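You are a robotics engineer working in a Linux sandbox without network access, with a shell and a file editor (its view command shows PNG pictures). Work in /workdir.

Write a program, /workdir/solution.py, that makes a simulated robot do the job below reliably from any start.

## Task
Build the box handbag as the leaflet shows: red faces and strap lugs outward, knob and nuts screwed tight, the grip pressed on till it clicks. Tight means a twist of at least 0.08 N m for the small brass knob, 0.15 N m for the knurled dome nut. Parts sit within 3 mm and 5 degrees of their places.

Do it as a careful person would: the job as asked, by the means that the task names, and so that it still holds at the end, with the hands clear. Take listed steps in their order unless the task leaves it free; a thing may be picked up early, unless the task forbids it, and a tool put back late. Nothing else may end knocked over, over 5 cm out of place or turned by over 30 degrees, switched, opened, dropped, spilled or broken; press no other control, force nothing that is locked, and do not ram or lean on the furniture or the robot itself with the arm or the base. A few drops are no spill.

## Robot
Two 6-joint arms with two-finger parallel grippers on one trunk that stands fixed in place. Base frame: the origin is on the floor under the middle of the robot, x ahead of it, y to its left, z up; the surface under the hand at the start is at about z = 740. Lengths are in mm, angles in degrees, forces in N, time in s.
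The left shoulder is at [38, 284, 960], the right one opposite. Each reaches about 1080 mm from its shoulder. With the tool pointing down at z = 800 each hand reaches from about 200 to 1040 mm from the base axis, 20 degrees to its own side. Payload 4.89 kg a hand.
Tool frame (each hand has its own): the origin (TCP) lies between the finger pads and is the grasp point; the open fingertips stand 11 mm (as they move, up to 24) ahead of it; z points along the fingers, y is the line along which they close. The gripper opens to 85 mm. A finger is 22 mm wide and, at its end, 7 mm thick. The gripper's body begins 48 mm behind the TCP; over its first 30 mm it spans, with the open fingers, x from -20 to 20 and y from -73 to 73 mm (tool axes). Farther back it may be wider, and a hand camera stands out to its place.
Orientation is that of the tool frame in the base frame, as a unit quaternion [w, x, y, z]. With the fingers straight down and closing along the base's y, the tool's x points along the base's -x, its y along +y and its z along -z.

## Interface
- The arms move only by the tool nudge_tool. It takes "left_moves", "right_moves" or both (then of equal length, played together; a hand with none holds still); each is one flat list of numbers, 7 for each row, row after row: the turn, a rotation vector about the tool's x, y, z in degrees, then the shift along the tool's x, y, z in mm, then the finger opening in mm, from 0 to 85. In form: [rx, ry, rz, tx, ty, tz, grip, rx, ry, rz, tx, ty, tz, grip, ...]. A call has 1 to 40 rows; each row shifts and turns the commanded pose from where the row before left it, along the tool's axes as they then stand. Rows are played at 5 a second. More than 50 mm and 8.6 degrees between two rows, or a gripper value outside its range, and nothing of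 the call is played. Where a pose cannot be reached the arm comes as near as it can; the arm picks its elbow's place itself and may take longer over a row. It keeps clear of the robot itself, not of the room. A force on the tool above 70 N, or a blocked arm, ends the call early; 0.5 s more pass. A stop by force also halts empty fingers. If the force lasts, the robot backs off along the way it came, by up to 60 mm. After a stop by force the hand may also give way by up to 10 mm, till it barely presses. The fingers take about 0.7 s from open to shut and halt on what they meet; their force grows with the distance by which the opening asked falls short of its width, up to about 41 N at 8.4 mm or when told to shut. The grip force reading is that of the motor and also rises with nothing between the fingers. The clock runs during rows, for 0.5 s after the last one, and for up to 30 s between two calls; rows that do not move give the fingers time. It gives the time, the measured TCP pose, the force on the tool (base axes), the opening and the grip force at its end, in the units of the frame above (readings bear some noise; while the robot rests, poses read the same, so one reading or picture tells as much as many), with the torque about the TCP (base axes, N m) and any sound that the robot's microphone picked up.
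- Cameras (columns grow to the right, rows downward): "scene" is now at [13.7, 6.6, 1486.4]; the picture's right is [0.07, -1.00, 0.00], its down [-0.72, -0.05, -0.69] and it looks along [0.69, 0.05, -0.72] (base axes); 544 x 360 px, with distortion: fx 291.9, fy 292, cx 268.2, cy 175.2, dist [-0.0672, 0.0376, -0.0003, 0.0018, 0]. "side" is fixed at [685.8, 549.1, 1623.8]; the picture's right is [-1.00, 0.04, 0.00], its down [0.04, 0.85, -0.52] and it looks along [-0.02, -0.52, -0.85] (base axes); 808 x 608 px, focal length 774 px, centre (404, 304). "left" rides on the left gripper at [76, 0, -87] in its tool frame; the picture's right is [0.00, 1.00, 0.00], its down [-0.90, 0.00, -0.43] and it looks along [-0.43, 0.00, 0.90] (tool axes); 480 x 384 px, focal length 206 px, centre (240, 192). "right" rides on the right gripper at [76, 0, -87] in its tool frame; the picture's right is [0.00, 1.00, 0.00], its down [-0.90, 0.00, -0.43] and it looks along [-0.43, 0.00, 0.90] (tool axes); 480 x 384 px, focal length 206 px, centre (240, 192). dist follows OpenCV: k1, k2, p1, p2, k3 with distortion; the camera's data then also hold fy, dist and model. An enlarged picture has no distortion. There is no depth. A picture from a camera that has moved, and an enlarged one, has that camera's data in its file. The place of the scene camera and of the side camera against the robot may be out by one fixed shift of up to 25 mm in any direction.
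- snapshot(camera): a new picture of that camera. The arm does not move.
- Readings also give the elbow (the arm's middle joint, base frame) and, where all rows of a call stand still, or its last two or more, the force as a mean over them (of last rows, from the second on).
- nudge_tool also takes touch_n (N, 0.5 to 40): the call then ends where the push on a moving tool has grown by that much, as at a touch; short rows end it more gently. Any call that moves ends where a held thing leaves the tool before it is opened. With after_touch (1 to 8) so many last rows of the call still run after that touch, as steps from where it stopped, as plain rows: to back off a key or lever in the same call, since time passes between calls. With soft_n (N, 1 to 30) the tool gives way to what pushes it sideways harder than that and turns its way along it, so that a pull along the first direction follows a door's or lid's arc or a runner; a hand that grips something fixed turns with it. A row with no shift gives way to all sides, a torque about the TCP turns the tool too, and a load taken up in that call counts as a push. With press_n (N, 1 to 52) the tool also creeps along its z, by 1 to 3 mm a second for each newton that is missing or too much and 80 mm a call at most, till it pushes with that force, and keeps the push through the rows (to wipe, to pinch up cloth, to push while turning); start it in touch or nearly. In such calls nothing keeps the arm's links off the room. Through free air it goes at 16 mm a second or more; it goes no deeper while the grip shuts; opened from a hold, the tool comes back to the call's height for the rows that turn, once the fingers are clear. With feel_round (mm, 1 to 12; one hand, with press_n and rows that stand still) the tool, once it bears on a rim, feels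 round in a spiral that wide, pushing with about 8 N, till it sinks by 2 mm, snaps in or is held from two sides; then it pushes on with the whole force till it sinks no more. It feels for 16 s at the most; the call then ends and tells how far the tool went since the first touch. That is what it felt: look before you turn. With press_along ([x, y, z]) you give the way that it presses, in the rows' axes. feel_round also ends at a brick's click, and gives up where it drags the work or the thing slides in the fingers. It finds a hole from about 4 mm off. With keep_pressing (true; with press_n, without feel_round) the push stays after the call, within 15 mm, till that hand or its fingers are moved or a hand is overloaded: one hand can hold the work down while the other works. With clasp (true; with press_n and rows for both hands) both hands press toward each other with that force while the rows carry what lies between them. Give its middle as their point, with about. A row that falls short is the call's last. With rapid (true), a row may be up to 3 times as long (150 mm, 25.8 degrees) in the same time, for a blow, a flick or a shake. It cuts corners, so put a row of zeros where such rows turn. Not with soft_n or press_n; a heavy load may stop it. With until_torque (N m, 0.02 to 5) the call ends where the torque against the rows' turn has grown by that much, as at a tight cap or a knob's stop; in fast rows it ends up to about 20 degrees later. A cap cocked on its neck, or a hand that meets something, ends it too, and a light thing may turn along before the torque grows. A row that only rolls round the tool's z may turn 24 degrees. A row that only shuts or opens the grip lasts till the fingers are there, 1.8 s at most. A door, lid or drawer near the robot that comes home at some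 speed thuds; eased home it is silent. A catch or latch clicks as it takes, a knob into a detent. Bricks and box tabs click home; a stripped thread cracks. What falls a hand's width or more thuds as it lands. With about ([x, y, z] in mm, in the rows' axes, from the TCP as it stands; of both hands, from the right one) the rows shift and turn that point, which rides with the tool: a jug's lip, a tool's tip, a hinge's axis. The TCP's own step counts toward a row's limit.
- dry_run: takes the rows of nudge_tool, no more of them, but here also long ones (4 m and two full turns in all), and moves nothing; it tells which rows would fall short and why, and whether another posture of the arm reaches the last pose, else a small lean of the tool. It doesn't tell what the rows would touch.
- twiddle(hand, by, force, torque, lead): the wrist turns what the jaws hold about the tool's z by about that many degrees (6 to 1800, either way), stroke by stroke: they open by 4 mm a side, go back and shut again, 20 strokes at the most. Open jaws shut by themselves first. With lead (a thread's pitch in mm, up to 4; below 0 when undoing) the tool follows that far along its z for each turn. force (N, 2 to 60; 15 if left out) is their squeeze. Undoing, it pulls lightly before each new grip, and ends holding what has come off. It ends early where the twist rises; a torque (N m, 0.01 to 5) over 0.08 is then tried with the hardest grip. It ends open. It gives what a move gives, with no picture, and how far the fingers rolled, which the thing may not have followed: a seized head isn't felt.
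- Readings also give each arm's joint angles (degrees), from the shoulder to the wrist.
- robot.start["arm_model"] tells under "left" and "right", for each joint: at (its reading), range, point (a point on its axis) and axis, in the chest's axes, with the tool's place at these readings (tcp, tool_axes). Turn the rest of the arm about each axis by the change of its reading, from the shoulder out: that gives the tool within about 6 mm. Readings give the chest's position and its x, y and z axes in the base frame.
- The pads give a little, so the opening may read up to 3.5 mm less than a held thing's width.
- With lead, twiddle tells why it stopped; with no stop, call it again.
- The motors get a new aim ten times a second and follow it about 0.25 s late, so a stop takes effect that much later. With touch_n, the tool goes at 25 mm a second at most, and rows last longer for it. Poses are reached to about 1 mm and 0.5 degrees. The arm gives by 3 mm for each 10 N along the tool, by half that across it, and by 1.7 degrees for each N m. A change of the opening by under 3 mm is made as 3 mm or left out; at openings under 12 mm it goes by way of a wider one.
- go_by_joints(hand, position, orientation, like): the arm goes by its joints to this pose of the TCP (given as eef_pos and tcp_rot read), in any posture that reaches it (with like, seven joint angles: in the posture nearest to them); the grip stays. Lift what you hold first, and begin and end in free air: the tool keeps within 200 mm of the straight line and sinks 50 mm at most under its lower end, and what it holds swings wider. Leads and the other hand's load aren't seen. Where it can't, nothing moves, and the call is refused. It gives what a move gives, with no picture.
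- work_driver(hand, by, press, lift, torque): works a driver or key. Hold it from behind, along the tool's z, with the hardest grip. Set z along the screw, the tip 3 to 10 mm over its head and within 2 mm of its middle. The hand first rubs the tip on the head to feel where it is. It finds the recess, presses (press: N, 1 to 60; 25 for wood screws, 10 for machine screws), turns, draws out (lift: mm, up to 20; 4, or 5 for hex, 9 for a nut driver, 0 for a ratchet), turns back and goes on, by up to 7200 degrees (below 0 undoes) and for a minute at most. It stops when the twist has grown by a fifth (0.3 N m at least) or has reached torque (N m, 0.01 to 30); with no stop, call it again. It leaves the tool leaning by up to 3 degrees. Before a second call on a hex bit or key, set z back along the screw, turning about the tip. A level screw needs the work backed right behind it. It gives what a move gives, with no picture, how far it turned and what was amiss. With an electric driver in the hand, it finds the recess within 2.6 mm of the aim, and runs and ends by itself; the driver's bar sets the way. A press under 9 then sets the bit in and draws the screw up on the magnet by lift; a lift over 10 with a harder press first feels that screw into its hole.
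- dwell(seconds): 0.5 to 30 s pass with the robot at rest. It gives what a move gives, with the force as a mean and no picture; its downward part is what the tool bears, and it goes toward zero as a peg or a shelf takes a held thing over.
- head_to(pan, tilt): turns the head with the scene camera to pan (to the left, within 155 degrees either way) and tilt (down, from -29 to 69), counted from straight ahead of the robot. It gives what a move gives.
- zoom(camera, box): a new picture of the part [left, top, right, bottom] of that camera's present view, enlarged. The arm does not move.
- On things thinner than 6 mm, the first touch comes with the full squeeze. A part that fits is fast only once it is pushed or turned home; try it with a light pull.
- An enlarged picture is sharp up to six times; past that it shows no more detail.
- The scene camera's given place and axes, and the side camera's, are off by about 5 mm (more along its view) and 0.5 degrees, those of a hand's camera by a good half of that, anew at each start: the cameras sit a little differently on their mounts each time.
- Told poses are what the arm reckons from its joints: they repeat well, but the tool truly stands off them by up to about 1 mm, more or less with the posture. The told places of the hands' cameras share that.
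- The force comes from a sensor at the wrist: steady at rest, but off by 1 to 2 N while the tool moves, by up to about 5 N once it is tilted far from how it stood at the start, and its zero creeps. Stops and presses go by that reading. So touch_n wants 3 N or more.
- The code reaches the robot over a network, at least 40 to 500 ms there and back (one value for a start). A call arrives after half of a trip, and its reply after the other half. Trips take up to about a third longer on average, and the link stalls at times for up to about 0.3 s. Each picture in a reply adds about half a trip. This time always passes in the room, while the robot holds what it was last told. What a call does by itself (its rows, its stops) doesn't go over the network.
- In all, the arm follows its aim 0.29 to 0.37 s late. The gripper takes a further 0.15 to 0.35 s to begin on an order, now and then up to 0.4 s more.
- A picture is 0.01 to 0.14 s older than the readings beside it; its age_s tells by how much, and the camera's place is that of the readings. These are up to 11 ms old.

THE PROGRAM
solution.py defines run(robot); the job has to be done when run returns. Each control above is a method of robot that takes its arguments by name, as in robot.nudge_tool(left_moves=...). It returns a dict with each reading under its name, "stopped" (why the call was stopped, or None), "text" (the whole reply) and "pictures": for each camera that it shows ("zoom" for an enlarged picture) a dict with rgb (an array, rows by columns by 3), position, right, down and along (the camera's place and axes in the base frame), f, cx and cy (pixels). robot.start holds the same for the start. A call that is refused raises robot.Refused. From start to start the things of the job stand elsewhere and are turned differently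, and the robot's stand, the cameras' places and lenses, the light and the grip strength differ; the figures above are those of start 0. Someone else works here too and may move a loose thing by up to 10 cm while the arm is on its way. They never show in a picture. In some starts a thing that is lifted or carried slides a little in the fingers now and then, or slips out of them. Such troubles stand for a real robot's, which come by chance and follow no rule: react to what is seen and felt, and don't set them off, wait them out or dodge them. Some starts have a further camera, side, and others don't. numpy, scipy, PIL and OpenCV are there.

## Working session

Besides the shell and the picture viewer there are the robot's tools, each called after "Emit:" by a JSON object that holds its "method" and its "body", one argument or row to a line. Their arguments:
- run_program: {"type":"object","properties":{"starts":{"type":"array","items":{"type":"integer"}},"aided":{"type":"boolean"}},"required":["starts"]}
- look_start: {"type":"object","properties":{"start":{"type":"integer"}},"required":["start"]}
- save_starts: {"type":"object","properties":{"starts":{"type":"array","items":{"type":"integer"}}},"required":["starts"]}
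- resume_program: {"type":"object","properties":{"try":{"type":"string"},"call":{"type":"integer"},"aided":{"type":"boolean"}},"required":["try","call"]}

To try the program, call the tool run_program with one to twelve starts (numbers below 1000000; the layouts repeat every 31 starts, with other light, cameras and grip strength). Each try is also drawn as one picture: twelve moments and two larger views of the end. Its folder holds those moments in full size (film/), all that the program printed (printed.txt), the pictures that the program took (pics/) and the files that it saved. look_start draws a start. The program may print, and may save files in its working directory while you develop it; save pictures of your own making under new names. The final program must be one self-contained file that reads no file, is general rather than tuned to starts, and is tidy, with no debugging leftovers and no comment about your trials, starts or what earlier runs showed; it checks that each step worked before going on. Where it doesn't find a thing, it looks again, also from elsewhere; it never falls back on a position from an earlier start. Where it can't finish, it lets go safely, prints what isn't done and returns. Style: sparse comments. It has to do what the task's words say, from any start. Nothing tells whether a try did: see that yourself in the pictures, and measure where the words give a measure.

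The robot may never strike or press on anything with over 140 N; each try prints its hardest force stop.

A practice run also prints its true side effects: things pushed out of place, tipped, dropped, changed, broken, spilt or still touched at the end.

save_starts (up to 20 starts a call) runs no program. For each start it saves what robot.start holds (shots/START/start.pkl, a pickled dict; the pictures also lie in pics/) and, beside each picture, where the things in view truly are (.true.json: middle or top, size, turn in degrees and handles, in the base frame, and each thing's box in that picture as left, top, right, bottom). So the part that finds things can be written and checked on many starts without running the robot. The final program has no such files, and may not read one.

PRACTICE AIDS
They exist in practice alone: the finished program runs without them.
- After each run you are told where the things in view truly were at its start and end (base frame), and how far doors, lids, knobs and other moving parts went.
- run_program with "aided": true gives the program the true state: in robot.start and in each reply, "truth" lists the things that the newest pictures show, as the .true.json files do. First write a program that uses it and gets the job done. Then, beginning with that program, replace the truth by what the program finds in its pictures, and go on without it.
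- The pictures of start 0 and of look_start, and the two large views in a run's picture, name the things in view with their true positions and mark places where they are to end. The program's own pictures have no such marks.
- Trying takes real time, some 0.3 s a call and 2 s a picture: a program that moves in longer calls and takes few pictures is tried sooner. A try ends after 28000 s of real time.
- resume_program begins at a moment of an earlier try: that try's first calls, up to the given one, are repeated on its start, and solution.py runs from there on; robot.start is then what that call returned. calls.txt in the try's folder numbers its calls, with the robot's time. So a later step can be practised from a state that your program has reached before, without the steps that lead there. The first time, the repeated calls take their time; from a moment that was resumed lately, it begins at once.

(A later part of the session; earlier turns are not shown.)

Emit:
{"method": "run_program", "body": {
  "starts": [0,1,2,3,4,5,6,8,10,13,16,18],
  "aided": true
}}

```text
start 0: the program ran to its end; ended at 3915 s after 1921 calls; force stops 0; side effects: bb floor tipped; picture: runs/021_start0/film.png
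truly, at the start (base frame, mm): walnut bag end middle [653.0, 189.0, 790.0], turned 109.0 degrees; walnut bag end middle [666.0, 330.0, 790.0], turned 149.0 degrees; badge leather panel middle [745.0, 250.0, 787.0], turned -90.0 degrees; cream divider middle [795.0, 250.0, 783.0], turned -90.0 degrees; pocket leather panel middle [847.0, 250.0, 787.0], turned 90.0 degrees; walnut bag rim middle [866.0, -308.0, 757.0], turned -96.0 degrees; leather bag top middle [725.0, -228.0, 758.0], turned 89.0 degrees; strap lug middle [650.0, 81.0, 759.0], turned 90.0 degrees; black collar middle [904.0, 82.0, 745.0], turned -178.0 degrees; strap lug middle [650.0, -81.0, 759.0], turned -90.0 degrees; black collar middle [548.0, -168.0, 745.0], turned -53.0 degrees; brass bag handle middle [675.0, -260.0, 779.0], turned -90.0 degrees; small brass knob middle [598.0, -83.0, 757.0], turned 180.0 degrees; black leather grip middle [653.0, 5.0, 757.0], turned -133.0 degrees; knurled dome nut middle [699.0, 253.0, 758.0], turned -90.0 degrees; knurled dome nut middle [594.0, 142.0, 758.0], turned 178.0 degrees
truly, at the end (base frame, mm): walnut bag end middle [850.0, 91.0, 783.0], turned 91.0 degrees; walnut bag end middle [852.0, -86.0, 783.0], turned -89.0 degrees; badge leather panel middle [857.0, 2.0, 804.0], turned -89.0 degrees; cream divider middle [858.0, 3.0, 782.0], turned -89.0 degrees; pocket leather panel middle [851.0, 2.0, 761.0], turned 91.0 degrees; walnut bag rim middle [896.0, 3.0, 778.0], turned -89.0 degrees; leather bag top middle [908.0, 3.0, 763.0], turned -89.0 degrees; strap lug middle [901.0, 102.0, 776.0], turned 91.0 degrees; black collar middle [907.0, 91.0, 775.0], turned 89.0 degrees; strap lug middle [903.0, -96.0, 775.0], turned -89.0 degrees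; black collar middle [909.0, -84.0, 775.0], turned 101.0 degrees; brass bag handle middle [943.0, 3.0, 769.0], turned -89.0 degrees; small brass knob middle [918.0, 3.0, 761.0], turned 100.0 degrees; black leather grip middle [971.0, 3.0, 766.0], turned -89.0 degrees; knurled dome nut middle [928.0, -85.0, 772.0], turned -87.0 degrees; knurled dome nut middle [926.0, 91.0, 772.0], turned -98.0 degrees
[608] the nut slipped out of the fingers
[650] the nut is not where it was
[698] the nut slipped out of the fingers
[922] the grip does not sit in its place
[988] the grip does not sit in its place
[1054] the grip does not sit in its place
[1096] the grip is not where it was
[1178] the grip was not found
[1260] the grip was not found
[1342] the grip was not found
[1425] the grip was not found
[1507] the grip was not found
[1589] the grip was not found
[1671] the grip was not found
[1754] the grip was not found
[1837] the grip was not found
[1920] the grip was not found
[1920] gave up on the grip
[1921] Not done: grip

start 1: the program did not end by itself; ended at 130 s after 78 calls; force stops 0; side effects: none; picture: runs/021_start1/film.png
truly, at the start (base frame, mm): walnut bag end middle [664.0, 307.0, 790.0], turned -92.0 degrees; walnut bag end middle [441.0, 271.0, 790.0], turned 160.0 degrees; badge leather panel middle [595.0, 200.0, 787.0], turned -90.0 degrees; cream divider middle [645.0, 200.0, 783.0], turned -90.0 degrees; pocket leather panel middle [697.0, 200.0, 787.0], turned 90.0 degrees; walnut bag rim middle [718.0, -365.0, 757.0], turned 68.0 degrees; leather bag top middle [600.0, -300.0, 758.0], turned -90.0 degrees; strap lug middle [500.0, 31.0, 759.0], turned 90.0 degrees; black collar middle [426.0, 57.0, 754.0], turned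 -146.0 degrees; strap lug middle [500.0, -131.0, 759.0], turned -90.0 degrees; black collar middle [446.0, 106.0, 754.0], turned 134.0 degrees; brass bag handle middle [467.0, -341.0, 779.0], turned -21.0 degrees; small brass knob middle [497.0, -64.0, 757.0], turned -155.0 degrees; black leather grip middle [482.0, -14.0, 757.0], turned -177.0 degrees; knurled dome nut middle [418.0, -77.0, 758.0], turned -130.0 degrees; knurled dome nut middle [444.0, -218.0, 758.0], turned 158.0 degrees
truly, at the end (base frame, mm): walnut bag end middle [664.0, 307.0, 790.0], turned -92.0 degrees; walnut bag end middle [441.0, 271.0, 790.0], turned 160.0 degrees; badge leather panel middle [595.0, 200.0, 787.0], turned -90.0 degrees; cream divider middle [645.0, 200.0, 783.0], turned -90.0 degrees; pocket leather panel middle [697.0, 200.0, 787.0], turned 90.0 degrees; walnut bag rim middle [718.0, -365.0, 757.0], turned 68.0 degrees; leather bag top middle [600.0, -300.0, 758.0], turned -90.0 degrees; strap lug middle [500.0, 31.0, 759.0], turned 90.0 degrees; black collar middle [426.0, 57.0, 754.0], turned -146.0 degrees; strap lug middle [500.0, -131.0, 759.0], turned -90.0 degrees; black collar middle [446.0, 106.0, 754.0], turned 134.0 degrees; brass bag handle middle [467.0, -341.0, 779.0], turned -21.0 degrees; small brass knob middle [497.0, -64.0, 757.0], turned -155.0 degrees; black leather grip middle [482.0, -14.0, 757.0], turned -177.0 degrees; knurled dome nut middle [418.0, -77.0, 758.0], turned -130.0 degrees; knurled dome nut middle [444.0, -218.0, 758.0], turned 158.0 degrees

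start 2: the program ran to its end; ended at 481 s after 232 calls; force stops 0; side effects: none; picture: runs/021_start2/film.png
truly, at the start (base frame, mm): walnut bag end middle [416.0, 168.0, 790.0], turned 28.0 degrees; walnut bag end middle [731.0, 78.0, 790.0], turned -44.0 degrees; badge leather panel middle [595.0, 250.0, 787.0], turned -90.0 degrees; cream divider middle [645.0, 250.0, 783.0], turned -90.0 degrees; pocket leather panel middle [697.0, 250.0, 787.0], turned 90.0 degrees; walnut bag rim middle [709.0, -98.0, 758.0], turned -95.0 degrees; leather bag top middle [600.0, -250.0, 758.0], turned -90.0 degrees; strap lug middle [500.0, 81.0, 759.0], turned 90.0 degrees; black collar middle [565.0, 182.0, 754.0], turned -156.0 degrees; strap lug middle [500.0, -81.0, 759.0], turned -90.0 degrees; black collar middle [564.0, -146.0, 754.0], turned -54.0 degrees; brass bag handle middle [525.0, -260.0, 779.0], turned -90.0 degrees; small brass knob middle [517.0, 8.0, 757.0], turned -133.0 degrees; black leather grip middle [449.0, 28.0, 757.0], turned 144.0 degrees; knurled dome nut middle [739.0, 327.0, 758.0], turned 53.0 degrees; knurled dome nut middle [711.0, -310.0, 758.0], turned -8.0 degrees
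truly, at the end (base frame, mm): walnut bag end middle [619.0, -89.0, 806.0], turned -89.0 degrees; walnut bag end middle [620.0, 87.0, 806.0], turned 90.0 degrees; badge leather panel middle [595.0, 250.0, 787.0], turned -90.0 degrees; cream divider middle [619.0, -2.0, 804.0], turned -90.0 degrees; pocket leather panel middle [697.0, 250.0, 787.0], turned 90.0 degrees; walnut bag rim middle [709.0, -98.0, 758.0], turned -95.0 degrees; leather bag top middle [600.0, -250.0, 758.0], turned -90.0 degrees; strap lug middle [500.0, 81.0, 759.0], turned 90.0 degrees; black collar middle [565.0, 182.0, 754.0], turned -156.0 degrees; strap lug middle [500.0, -81.0, 759.0], turned -90.0 degrees; black collar middle [564.0, -146.0, 754.0], turned -54.0 degrees; brass bag handle middle [525.0, -260.0, 779.0], turned -90.0 degrees; small brass knob middle [517.0, 8.0, 757.0], turned -133.0 degrees; black leather grip middle [449.0, 28.0, 757.0], turned 144.0 degrees; knurled dome nut middle [739.0, 327.0, 758.0], turned 53.0 degrees; knurled dome nut middle [711.0, -310.0, 758.0], turned -8.0 degrees
[231] gave up on the badge
[232] Not done: badge, pocket, rim, top, knob, lug, lug, collar, collar, handle, nut, nut, grip

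start 3: the program ran to its end; ended at 2735 s after 1132 calls; force stops 0; side effects: bb floor tipped; picture: runs/021_start3/film.png
truly, at the start (base frame, mm): walnut bag end middle [620.0, 383.0, 790.0], turned -11.0 degrees; walnut bag end middle [513.0, 126.0, 790.0], turned -121.0 degrees; badge leather panel middle [695.0, 300.0, 787.0], turned -90.0 degrees; cream divider middle [745.0, 300.0, 783.0], turned -90.0 degrees; pocket leather panel middle [797.0, 300.0, 787.0], turned 90.0 degrees; walnut bag rim middle [828.0, -211.0, 757.0], turned 60.0 degrees; leather bag top middle [700.0, -200.0, 758.0], turned -90.0 degrees; strap lug middle [600.0, 131.0, 759.0], turned 90.0 degrees; black collar middle [622.0, 284.0, 754.0], turned 142.0 degrees; strap lug middle [600.0, -31.0, 759.0], turned -90.0 degrees; black collar middle [497.0, 71.0, 749.0], turned -100.0 degrees; brass bag handle middle [557.0, -271.0, 779.0], turned -42.0 degrees; small brass knob middle [651.0, 133.0, 757.0], turned -54.0 degrees; black leather grip middle [581.0, 57.0, 757.0], turned 158.0 degrees; knurled dome nut middle [535.0, 379.0, 758.0], turned 117.0 degrees; knurled dome nut middle [789.0, 50.0, 758.0], turned 51.0 degrees
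truly, at the end (base frame, mm): walnut bag end middle [654.0, 140.0, 783.0], turned 90.0 degrees; walnut bag end middle [653.0, -36.0, 782.0], turned -90.0 degrees; badge leather panel middle [649.0, 51.0, 804.0], turned 90.0 degrees; cream divider middle [651.0, 52.0, 782.0], turned 90.0 degrees; pocket leather panel middle [653.0, 52.0, 761.0], turned -90.0 degrees; walnut bag rim middle [609.0, 52.0, 778.0], turned -90.0 degrees; leather bag top middle [593.0, 53.0, 780.0], turned -90.0 degrees; strap lug middle [603.0, -46.0, 777.0], turned -90.0 degrees; black collar middle [596.0, -37.0, 777.0], turned 83.0 degrees; strap lug middle [604.0, 150.0, 778.0], turned 90.0 degrees; brass bag handle middle [561.0, 53.0, 773.0], turned -90.0 degrees; small brass knob middle [583.0, 53.0, 779.0], turned 114.0 degrees; black leather grip middle [533.0, 53.0, 771.0], turned -90.0 degrees; knurled dome nut middle [578.0, 140.0, 775.0], turned 88.0 degrees; knurled dome nut middle [577.0, -36.0, 775.0], turned -78.0 degrees
[704] the grip does not sit in its place
[772] the grip does not sit in its place
[822] the grip is not where it was
[864] the grip is not where it was
[907] the grip is not where it was
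[981] the fingers missed the grip
[1030] the grip slipped out of the fingers
[1089] the fingers missed the grip
[1131] the grip is not where it was
[1131] gave up on the grip
[1132] Not done: grip

start 4: the program did not end by itself; ended at 133 s after 81 calls; force stops 0; side effects: none; picture: runs/021_start4/film.png
truly, at the start (base frame, mm): walnut bag end middle [597.0, 250.0, 790.0], turned 48.0 degrees; walnut bag end middle [837.0, -52.0, 766.0], turned 120.0 degrees; badge leather panel middle [645.0, 200.0, 787.0], turned -90.0 degrees; cream divider middle [695.0, 200.0, 783.0], turned -90.0 degrees; pocket leather panel middle [747.0, 200.0, 787.0], turned 90.0 degrees; walnut bag rim middle [740.0, -300.0, 761.0], turned -90.0 degrees; leather bag top middle [656.0, -322.0, 758.0], turned 81.0 degrees; strap lug middle [550.0, 31.0, 759.0], turned 90.0 degrees; black collar middle [635.0, 78.0, 754.0], turned 171.0 degrees; strap lug middle [550.0, -131.0, 759.0], turned -90.0 degrees; black collar middle [477.0, -42.0, 754.0], turned 176.0 degrees; brass bag handle middle [462.0, -171.0, 779.0], turned 82.0 degrees; small brass knob middle [588.0, -118.0, 757.0], turned 110.0 degrees; black leather grip middle [543.0, -37.0, 757.0], turned -52.0 degrees; knurled dome nut middle [491.0, 135.0, 758.0], turned -94.0 degrees; knurled dome nut middle [539.0, -379.0, 758.0], turned -159.0 degrees
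truly, at the end (base frame, mm): walnut bag end middle [597.0, 250.0, 790.0], turned 48.0 degrees; walnut bag end middle [837.0, -52.0, 766.0], turned 120.0 degrees; badge leather panel middle [645.0, 200.0, 787.0], turned -90.0 degrees; cream divider middle [695.0, 200.0, 783.0], turned -90.0 degrees; pocket leather panel middle [747.0, 200.0, 787.0], turned 90.0 degrees; walnut bag rim middle [740.0, -300.0, 761.0], turned -90.0 degrees; leather bag top middle [656.0, -322.0, 758.0], turned 81.0 degrees; strap lug middle [550.0, 31.0, 759.0], turned 90.0 degrees; black collar middle [635.0, 78.0, 754.0], turned 171.0 degrees; strap lug middle [550.0, -131.0, 759.0], turned -90.0 degrees; black collar middle [477.0, -42.0, 754.0], turned 176.0 degrees; brass bag handle middle [462.0, -171.0, 779.0], turned 82.0 degrees; small brass knob middle [588.0, -118.0, 757.0], turned 110.0 degrees; black leather grip middle [543.0, -37.0, 757.0], turned -52.0 degrees; knurled dome nut middle [491.0, 135.0, 758.0], turned -94.0 degrees; knurled dome nut middle [539.0, -379.0, 758.0], turned -159.0 degrees

start 5: the program ran to its end; ended at 555 s after 259 calls; force stops 0; side effects: none; picture: runs/021_start5/film.png
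truly, at the start (base frame, mm): walnut bag end middle [619.0, 339.0, 790.0], turned -21.0 degrees; walnut bag end middle [581.0, -98.0, 790.0], turned -88.0 degrees; badge leather panel middle [745.0, 250.0, 787.0], turned -90.0 degrees; cream divider middle [795.0, 250.0, 783.0], turned -90.0 degrees; pocket leather panel middle [847.0, 250.0, 787.0], turned 90.0 degrees; walnut bag rim middle [889.0, -309.0, 755.0], turned 94.0 degrees; leather bag top middle [750.0, -250.0, 758.0], turned -90.0 degrees; strap lug middle [650.0, 81.0, 759.0], turned 90.0 degrees; black collar middle [903.0, 50.0, 745.0], turned -154.0 degrees; strap lug middle [650.0, -81.0, 759.0], turned -90.0 degrees; black collar middle [586.0, -186.0, 754.0], turned 14.0 degrees; brass bag handle middle [611.0, -324.0, 779.0], turned -69.0 degrees; small brass knob middle [598.0, 81.0, 757.0], turned -19.0 degrees; black leather grip middle [695.0, -20.0, 757.0], turned 12.0 degrees; knurled dome nut middle [594.0, 173.0, 758.0], turned 165.0 degrees; knurled dome nut middle [708.0, -142.0, 758.0], turned -64.0 degrees
truly, at the end (base frame, mm): walnut bag end middle [770.0, -88.0, 806.0], turned -90.0 degrees; walnut bag end middle [770.0, 88.0, 806.0], turned 90.0 degrees; badge leather panel middle [745.0, 250.0, 787.0], turned -90.0 degrees; cream divider middle [770.0, 0.0, 804.0], turned -90.0 degrees; pocket leather panel middle [847.0, 250.0, 787.0], turned 90.0 degrees; walnut bag rim middle [889.0, -309.0, 755.0], turned 94.0 degrees; leather bag top middle [750.0, -250.0, 758.0], turned -90.0 degrees; strap lug middle [650.0, 81.0, 759.0], turned 90.0 degrees; black collar middle [903.0, 50.0, 745.0], turned -154.0 degrees; strap lug middle [650.0, -81.0, 759.0], turned -90.0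 degrees; black collar middle [586.0, -186.0, 754.0], turned 14.0 degrees; brass bag handle middle [611.0, -324.0, 779.0], turned -69.0 degrees; small brass knob middle [598.0, 81.0, 757.0], turned -19.0 degrees; black leather grip middle [695.0, -20.0, 757.0], turned 12.0 degrees; knurled dome nut middle [594.0, 173.0, 758.0], turned 165.0 degrees; knurled dome nut middle [708.0, -142.0, 758.0], turned -64.0 degrees
[258] gave up on the badge
[259] Not done: badge, pocket, rim, top, knob, lug, lug, collar, collar, handle, nut, nut, grip

start 6: the program ran to its end; ended at 1121 s after 645 calls; force stops 0; side effects: none; picture: runs/021_start6/film.png
truly, at the start (base frame, mm): walnut bag end middle [733.0, 181.0, 790.0], turned 164.0 degrees; walnut bag end middle [413.0, 3.0, 790.0], turned -76.0 degrees; badge leather panel middle [595.0, 150.0, 787.0], turned -90.0 degrees; cream divider middle [645.0, 150.0, 783.0], turned -90.0 degrees; pocket leather panel middle [697.0, 150.0, 787.0], turned 90.0 degrees; walnut bag rim middle [728.0, -406.0, 755.0], turned 45.0 degrees; leather bag top middle [600.0, -350.0, 758.0], turned -90.0 degrees; strap lug middle [500.0, -19.0, 759.0], turned 90.0 degrees; black collar middle [411.0, -114.0, 754.0], turned 7.0 degrees; strap lug middle [500.0, -181.0, 759.0], turned -90.0 degrees; black collar middle [685.0, -2.0, 754.0], turned -101.0 degrees; brass bag handle middle [468.0, -342.0, 779.0], turned 57.0 degrees; small brass knob middle [506.0, -119.0, 757.0], turned -139.0 degrees; black leather grip middle [470.0, -100.0, 757.0], turned -90.0 degrees; knurled dome nut middle [630.0, 37.0, 758.0], turned -146.0 degrees; knurled dome nut middle [446.0, -182.0, 758.0], turned 62.0 degrees
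truly, at the end (base frame, mm): walnut bag end middle [733.0, 181.0, 790.0], turned 164.0 degrees; walnut bag end middle [620.0, -13.0, 806.0], turned 90.0 degrees; badge leather panel middle [595.0, 150.0, 787.0], turned -90.0 degrees; cream divider middle [645.0, 150.0, 783.0], turned -90.0 degrees; pocket leather panel middle [697.0, 150.0, 787.0], turned 90.0 degrees; walnut bag rim middle [728.0, -405.0, 755.0], turned 45.0 degrees; leather bag top middle [600.0, -350.0, 758.0], turned -90.0 degrees; strap lug middle [500.0, -19.0, 759.0], turned 90.0 degrees; black collar middle [411.0, -114.0, 754.0], turned 7.0 degrees; strap lug middle [500.0, -181.0, 759.0], turned -90.0 degrees; black collar middle [685.0, -2.0, 754.0], turned -101.0 degrees; brass bag handle middle [468.0, -342.0, 779.0], turned 57.0 degrees; small brass knob middle [506.0, -119.0, 757.0], turned -139.0 degrees; black leather grip middle [470.0, -100.0, 757.0], turned -90.0 degrees; knurled dome nut middle [630.0, 37.0, 758.0], turned -146.0 degrees; knurled dome nut middle [446.0, -182.0, 758.0], turned 62.0 degrees
[137] the left hand was stopped on its way
[176] the left hand was stopped on its way
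[215] the left hand was stopped on its way
[254] the left hand was stopped on its way
[293] the left hand was stopped on its way
[332] the left hand was stopped on its way
[371] the left hand was stopped on its way
[410] the left hand was stopped on its way
[449] the left hand was stopped on its way
[488] the left hand was stopped on its way
[527] the left hand was stopped on its way
[566] the left hand was stopped on its way
[605] the left hand was stopped on its way
[644] the left hand was stopped on its way
[644] gave up on the end
[645] Not done: end, divider, badge, pocket, rim, top, knob, lug, lug, collar, collar, handle, nut, nut, grip

start 8: the program ran to its end; ended at 1273 s after 598 calls; force stops 0; side effects: none; picture: runs/021_start8/film.png
truly, at the start (base frame, mm): walnut bag end middle [617.0, 246.0, 790.0], turned 163.0 degrees; walnut bag end middle [808.0, 34.0, 790.0], turned 78.0 degrees; badge leather panel middle [695.0, 300.0, 787.0], turned -90.0 degrees; cream divider middle [745.0, 300.0, 783.0], turned -90.0 degrees; pocket leather panel middle [797.0, 300.0, 787.0], turned 90.0 degrees; walnut bag rim middle [846.0, -235.0, 752.0], turned 112.0 degrees; leather bag top middle [700.0, -200.0, 758.0], turned -90.0 degrees; strap lug middle [600.0, 131.0, 759.0], turned 90.0 degrees; black collar middle [680.0, 409.0, 754.0], turned -155.0 degrees; strap lug middle [600.0, -31.0, 759.0], turned -90.0 degrees; black collar middle [529.0, -188.0, 754.0], turned 143.0 degrees; brass bag handle middle [625.0, -210.0, 779.0], turned -90.0 degrees; small brass knob middle [660.0, 129.0, 757.0], turned -95.0 degrees; black leather grip middle [570.0, 50.0, 757.0], turned -90.0 degrees; knurled dome nut middle [514.0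, 11.0, 758.0], turned 104.0 degrees; knurled dome nut middle [529.0, -66.0, 758.0], turned -133.0 degrees
truly, at the end (base frame, mm): walnut bag end middle [718.0, -39.0, 806.0], turned -91.0 degrees; walnut bag end middle [719.0, 137.0, 806.0], turned 89.0 degrees; badge leather panel middle [697.0, 50.0, 808.0], turned -90.0 degrees; cream divider middle [718.0, 49.0, 804.0], turned -90.0 degrees; pocket leather panel middle [741.0, 49.0, 808.0], turned 90.0 degrees; walnut bag rim middle [719.0, 50.0, 851.0], turned 90.0 degrees; leather bag top middle [719.0, 49.0, 858.0], turned 90.0 degrees; strap lug middle [600.0, 131.0, 759.0], turned 90.0 degrees; black collar middle [680.0, 409.0, 754.0], turned -155.0 degrees; strap lug middle [600.0, -31.0, 759.0], turned -90.0 degrees; black collar middle [529.0, -188.0, 754.0], turned 143.0 degrees; brass bag handle middle [625.0, -210.0, 779.0], turned -90.0 degrees; small brass knob middle [719.0, 49.0, 868.0], turned 109.0 degrees; black leather grip middle [566.0, 48.0, 757.0], turned -81.0 degrees; knurled dome nut middle [514.0, 11.0, 758.0], turned 104.0 degrees; knurled dome nut middle [529.0, -66.0, 758.0], turned -133.0 degrees
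[244] the pocket slipped out of the fingers
[337] the rim slipped out of the fingers
[380] the rim is not where it was
[493] the knob slipped out of the fingers
[535] the knob is not where it was
[596] row 1 steps farther than a row can; nothing moved
[597] Not done: knob, lug, lug, collar, collar, handle, nut, nut, grip

start 10: the program ran to its end; ended at 387 s after 239 calls; force stops 0; side effects: none; picture: runs/021_start10/film.png
truly, at the start (base frame, mm): walnut bag end middle [601.0, 133.0, 790.0], turned 94.0 degrees; walnut bag end middle [458.0, 203.0, 790.0], turned -90.0 degrees; badge leather panel middle [595.0, 250.0, 787.0], turned -90.0 degrees; cream divider middle [645.0, 250.0, 783.0], turned -90.0 degrees; pocket leather panel middle [697.0, 250.0, 787.0], turned 90.0 degrees; walnut bag rim middle [682.0, -329.0, 761.0], turned 79.0 degrees; leather bag top middle [600.0, -250.0, 758.0], turned -90.0 degrees; strap lug middle [500.0, 81.0, 759.0], turned 90.0 degrees; black collar middle [426.0, -94.0, 754.0], turned 168.0 degrees; strap lug middle [500.0, -81.0, 759.0], turned -90.0 degrees; black collar middle [686.0, 89.0, 754.0], turned 92.0 degrees; brass bag handle middle [474.0, -269.0, 779.0], turned -36.0 degrees; small brass knob middle [547.0, 68.0, 757.0], turned 152.0 degrees; black leather grip middle [491.0, -3.0, 757.0], turned 120.0 degrees; knurled dome nut middle [545.0, 274.0, 758.0], turned -8.0 degrees; knurled dome nut middle [397.0, 19.0, 749.0], turned 96.0 degrees
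truly, at the end (base frame, mm): walnut bag end middle [621.0, 88.0, 806.0], turned 92.0 degrees; walnut bag end middle [620.0, -89.0, 806.0], turned -90.0 degrees; badge leather panel middle [595.0, 250.0, 787.0], turned -90.0 degrees; cream divider middle [620.0, 0.0, 804.0], turned -91.0 degrees; pocket leather panel middle [697.0, 250.0, 787.0], turned 90.0 degrees; walnut bag rim middle [682.0, -329.0, 761.0], turned 79.0 degrees; leather bag top middle [600.0, -250.0, 758.0], turned -90.0 degrees; strap lug middle [500.0, 81.0, 759.0], turned 90.0 degrees; black collar middle [426.0, -94.0, 754.0], turned 168.0 degrees; strap lug middle [500.0, -81.0, 759.0], turned -90.0 degrees; black collar middle [686.0, 89.0, 754.0], turned 92.0 degrees; brass bag handle middle [474.0, -269.0, 779.0], turned -36.0 degrees; small brass knob middle [547.0, 68.0, 757.0], turned 152.0 degrees; black leather grip middle [491.0, -3.0, 757.0], turned 120.0 degrees; knurled dome nut middle [545.0, 274.0, 758.0], turned -8.0 degrees; knurled dome nut middle [397.0, 19.0, 749.0], turned 96.0 degrees
[238] gave up on the badge
[239] Not done: badge, pocket, rim, top, knob, lug, lug, collar, collar, handle, nut, nut, grip

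start 13: the program did not end by itself; ended at 107 s after 78 calls; force stops 0; side effects: none; picture: runs/021_start13/film.png
truly, at the start (base frame, mm): walnut bag end middle [683.0, 287.0, 790.0], turned -92.0 degrees; walnut bag end middle [887.0, 73.0, 790.0], turned -110.0 degrees; badge leather panel middle [745.0, 300.0, 787.0], turned -90.0 degrees; cream divider middle [795.0, 300.0, 783.0], turned -90.0 degrees; pocket leather panel middle [847.0, 300.0, 787.0], turned 90.0 degrees; walnut bag rim middle [840.0, -200.0, 761.0], turned -90.0 degrees; leather bag top middle [750.0, -200.0, 758.0], turned -90.0 degrees; strap lug middle [650.0, 131.0, 759.0], turned 90.0 degrees; black collar middle [642.0, -113.0, 754.0], turned -45.0 degrees; strap lug middle [650.0, -31.0, 759.0], turned -90.0 degrees; black collar middle [554.0, 176.0, 750.0], turned 102.0 degrees; brass bag handle middle [628.0, -249.0, 779.0], turned 103.0 degrees; small brass knob middle [703.0, -37.0, 757.0], turned -154.0 degrees; black leather grip middle [602.0, 120.0, 757.0], turned -67.0 degrees; knurled dome nut middle [920.0, 203.0, 750.0], turned -89.0 degrees; knurled dome nut middle [582.0, -59.0, 758.0], turned -7.0 degrees
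truly, at the end (base frame, mm): walnut bag end middle [683.0, 287.0, 790.0], turned -92.0 degrees; walnut bag end middle [887.0, 73.0, 790.0], turned -110.0 degrees; badge leather panel middle [745.0, 300.0, 787.0], turned -90.0 degrees; cream divider middle [795.0, 300.0, 783.0], turned -90.0 degrees; pocket leather panel middle [847.0, 300.0, 787.0], turned 90.0 degrees; walnut bag rim middle [840.0, -200.0, 761.0], turned -90.0 degrees; leather bag top middle [750.0, -200.0, 758.0], turned -90.0 degrees; strap lug middle [650.0, 131.0, 759.0], turned 90.0 degrees; black collar middle [642.0, -113.0, 754.0], turned -45.0 degrees; strap lug middle [650.0, -31.0, 759.0], turned -90.0 degrees; black collar middle [554.0, 176.0, 750.0], turned 102.0 degrees; brass bag handle middle [628.0, -249.0, 779.0], turned 103.0 degrees; small brass knob middle [703.0, -37.0, 757.0], turned -154.0 degrees; black leather grip middle [602.0, 120.0, 757.0], turned -67.0 degrees; knurled dome nut middle [920.0, 203.0, 750.0], turned -89.0 degrees; knurled dome nut middle [582.0, -59.0, 758.0], turned -7.0 degrees

start 16: the program ran to its end; ended at 654 s after 309 calls; force stops 0; side effects: none; picture: runs/021_start16/film.png
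truly, at the start (base frame, mm): walnut bag end middle [950.0, 254.0, 750.0], turned -83.0 degrees; walnut bag end middle [607.0, 262.0, 790.0], turned -70.0 degrees; badge leather panel middle [745.0, 250.0, 787.0], turned -90.0 degrees; cream divider middle [795.0, 250.0, 783.0], turned -90.0 degrees; pocket leather panel middle [847.0, 250.0, 787.0], turned 90.0 degrees; walnut bag rim middle [896.0, -97.0, 752.0], turned -83.0 degrees; leather bag top middle [725.0, -306.0, 758.0], turned 93.0 degrees; strap lug middle [650.0, 81.0, 759.0], turned 90.0 degrees; black collar middle [549.0, -86.0, 745.0], turned 5.0 degrees; strap lug middle [650.0, -81.0, 759.0], turned -90.0 degrees; black collar middle [563.0, -48.0, 754.0], turned 61.0 degrees; brass bag handle middle [612.0, -296.0, 779.0], turned -127.0 degrees; small brass knob middle [607.0, -83.0, 757.0], turned -102.0 degrees; black leather grip middle [644.0, 12.0, 757.0], turned -62.0 degrees; knurled dome nut middle [673.0, 285.0, 758.0], turned -45.0 degrees; knurled dome nut middle [871.0, -228.0, 758.0], turned -155.0 degrees
truly, at the end (base frame, mm): walnut bag end middle [772.0, -89.0, 806.0], turned -90.0 degrees; walnut bag end middle [769.0, 88.0, 806.0], turned 91.0 degrees; badge leather panel middle [745.0, 250.0, 787.0], turned -90.0 degrees; cream divider middle [771.0, 0.0, 804.0], turned -89.0 degrees; pocket leather panel middle [847.0, 250.0, 787.0], turned 90.0 degrees; walnut bag rim middle [896.0, -97.0, 752.0], turned -84.0 degrees; leather bag top middle [725.0, -306.0, 758.0], turned 93.0 degrees; strap lug middle [650.0, 81.0, 759.0], turned 90.0 degrees; black collar middle [549.0, -86.0, 745.0], turned 5.0 degrees; strap lug middle [650.0, -81.0, 759.0], turned -90.0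 degrees; black collar middle [563.0, -48.0, 754.0], turned 61.0 degrees; brass bag handle middle [612.0, -296.0, 779.0], turned -127.0 degrees; small brass knob middle [607.0, -83.0, 757.0], turned -102.0 degrees; black leather grip middle [644.0, 12.0, 757.0], turned -62.0 degrees; knurled dome nut middle [673.0, 285.0, 758.0], turned -45.0 degrees; knurled dome nut middle [871.0, -228.0, 758.0], turned -155.0 degrees
[141] the end slipped out of the fingers
[308] gave up on the badge
[309] Not done: badge, pocket, rim, top, knob, lug, lug, collar, collar, handle, nut, nut, grip

start 18: the program did not end by itself; ended at 99 s after 81 calls; force stops 0; side effects: none; picture: runs/021_start18/film.png
truly, at the start (base frame, mm): walnut bag end middle [526.0, 237.0, 790.0], turned 54.0 degrees; walnut bag end middle [736.0, -29.0, 790.0], turned 152.0 degrees; badge leather panel middle [645.0, 250.0, 787.0], turned -90.0 degrees; cream divider middle [695.0, 250.0, 783.0], turned -90.0 degrees; pocket leather panel middle [747.0, 250.0, 787.0], turned 90.0 degrees; walnut bag rim middle [740.0, -250.0, 761.0], turned -90.0 degrees; leather bag top middle [652.0, -358.0, 758.0], turned -77.0 degrees; strap lug middle [550.0, 81.0, 759.0], turned 90.0 degrees; strap lug middle [550.0, -81.0, 759.0], turned -90.0 degrees; black collar middle [583.0, -331.0, 754.0], turned 128.0 degrees; brass bag handle middle [507.0, -283.0, 779.0], turned -67.0 degrees; small brass knob middle [614.0, -66.0, 757.0], turned 25.0 degrees; black leather grip middle [520.0, 0.0, 757.0], turned -90.0 degrees; knurled dome nut middle [824.0, 93.0, 749.0], turned -17.0 degrees; knurled dome nut middle [626.0, -175.0, 758.0], turned 143.0 degrees; box bag job board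 middle [625.0, 0.0, 753.0], turned -90.0 degrees
truly, at the end (base frame, mm): walnut bag end middle [526.0, 237.0, 790.0], turned 54.0 degrees; walnut bag end middle [736.0, -29.0, 790.0], turned 152.0 degrees; badge leather panel middle [645.0, 250.0, 787.0], turned -90.0 degrees; cream divider middle [695.0, 250.0, 783.0], turned -90.0 degrees; pocket leather panel middle [747.0, 250.0, 787.0], turned 90.0 degrees; walnut bag rim middle [740.0, -250.0, 761.0], turned -90.0 degrees; leather bag top middle [652.0, -358.0, 758.0], turned -77.0 degrees; strap lug middle [550.0, 81.0, 759.0], turned 90.0 degrees; black collar middle [688.0, 363.0, 754.0], turned 54.0 degrees; strap lug middle [550.0, -81.0, 759.0], turned -90.0 degrees; black collar middle [583.0, -331.0, 754.0], turned 128.0 degrees; brass bag handle middle [507.0, -283.0, 779.0], turned -67.0 degrees; small brass knob middle [614.0, -66.0, 757.0], turned 25.0 degrees; black leather grip middle [520.0, 0.0, 757.0], turned -90.0 degrees; knurled dome nut middle [824.0, 93.0, 749.0], turned -17.0 degrees; knurled dome nut middle [626.0, -175.0, 758.0], turned 143.0 degrees
```

```bash
cd /workdir; ls runs | tail -15; ls runs/021_start1 runs/021_start4; for s in 1 4 13 18; do echo == $s; tail -5 runs/021_start$s/log.txt | cut -c1-250; cat runs/021_start$s/printed.txt | tail -5; done
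```

```text
020_start4
020_start7
020_start9
021_start0
021_start1
021_start10
021_start13
021_start16
021_start18
021_start2
021_start3
021_start4
021_start5
021_start6
021_start8
runs/021_start1:
calls.txt
film
film.png
log.txt
pics
printed.txt
solution.py
start.pkl

runs/021_start4:
calls.txt
film
film.png
log.txt
pics
printed.txt
solution.py
start.pkl
== 1
[68 104] FIT4 calibrate board 0.75 moved [ 0.24  0.44 -0.   -0.   -0.   -0.05] mid [575.67 -50.99 752.9 ] tilt 0
[68 104] FIT5 calibrate board 0.74 moved [ 0.08  0.27 -0.   -0.    0.    0.01] mid [575.75 -50.73 752.9 ] tilt 0
[69 122]   nudge l 15  [379.8, 469.8, 1099.6] F [0.4, -0.3, -0.5] T [0.05, 0.05, -0.02] w 85.3 j -33.1 
[72 122] FIT6 calibrate_head board 0.63 moved [-0. -0. -0. -0. -0. -0.] mid [575.35 -50.48 752.9 ] tilt 0
[72 122] FIT7 calibrate_head board 0.63 moved [ 0.  0.  0. -0.  0. -0.] mid [575.35 -50.48 752.9 ] tilt 0
== 4
[71 116] FIT4 calibrate board 0.76 moved [ 0.82  0.42 -0.   -0.    0.   -0.36] mid [624.79 -50.66 752.9 ] tilt 0
[71 116] FIT5 calibrate board 0.75 moved [ 0.01  0.01 -0.   -0.    0.   -0.02] mid [624.8  -50.65 752.9 ] tilt 0
[72 126]   nudge l 22  [380.1, 470.4, 1098.7] F [0.2, 0.2, 0.4] T [-0.03, 0.03, 0.01] w 85.2 j -33.6 
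[75 126] FIT6 calibrate_head board 0.7 moved [-0.  0. -0.  0. -0. -0.] mid [624.93 -50.28 752.9 ] tilt 0
[75 126] FIT7 calibrate_head board 0.7 moved [-0. -0. -0.  0. -0.  0.] mid [624.93 -50.28 752.9 ] tilt 0
== 13
[68 93] FIT4 calibrate board 0.75 moved [ 0.14 -0.05 -0.   -0.    0.    0.09] mid [724.46  49.22 752.9 ] tilt 0
[68 93] FIT5 calibrate board 0.74 moved [ 0.03  0.08 -0.   -0.    0.   -0.  ] mid [724.49  49.3  752.9 ] tilt 0
[69 103]   nudge l 22  [379.9, 469.0, 1100.8] F [0.5, -0.5, -0.1] T [0.08, 0.05, 0.02] w 85.3 j -33.1 
[72 103] FIT6 calibrate_head board 0.68 moved [-0.  0. -0. -0. -0. -0.] mid [724.78  49.48 752.9 ] tilt 0
[72 103] FIT7 calibrate_head board 0.71 moved [-0. -0. -0.  0. -0.  0.] mid [724.78  49.48 752.9 ] tilt 0
== 18
[71 87] FIT4 calibrate board 0.75 moved [-1.18 -1.63 -0.   -0.   -0.   -0.15] mid [625.43   0.86 752.9 ] tilt 0
[71 87] FIT5 calibrate board 0.73 moved [-0.12 -0.02 -0.    0.   -0.   -0.  ] mid [625.31   0.84 752.9 ] tilt 0
[72 97]   nudge l 23  [378.9, 469.2, 1099.9] F [-0.3, -0.3, 0.2] T [0.06, -0.04, -0.01] w 85.1 j -33.3 
[75 97] FIT6 calibrate_head board 0.62 moved [-0.  0. -0. -0. -0. -0.] mid [625.55   0.37 752.9 ] tilt 0
[75 97] FIT7 calibrate_head board 0.63 moved [-0.  0.  0.  0.  0. -0.] mid [625.55   0.37 752.9 ] tilt 0
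```

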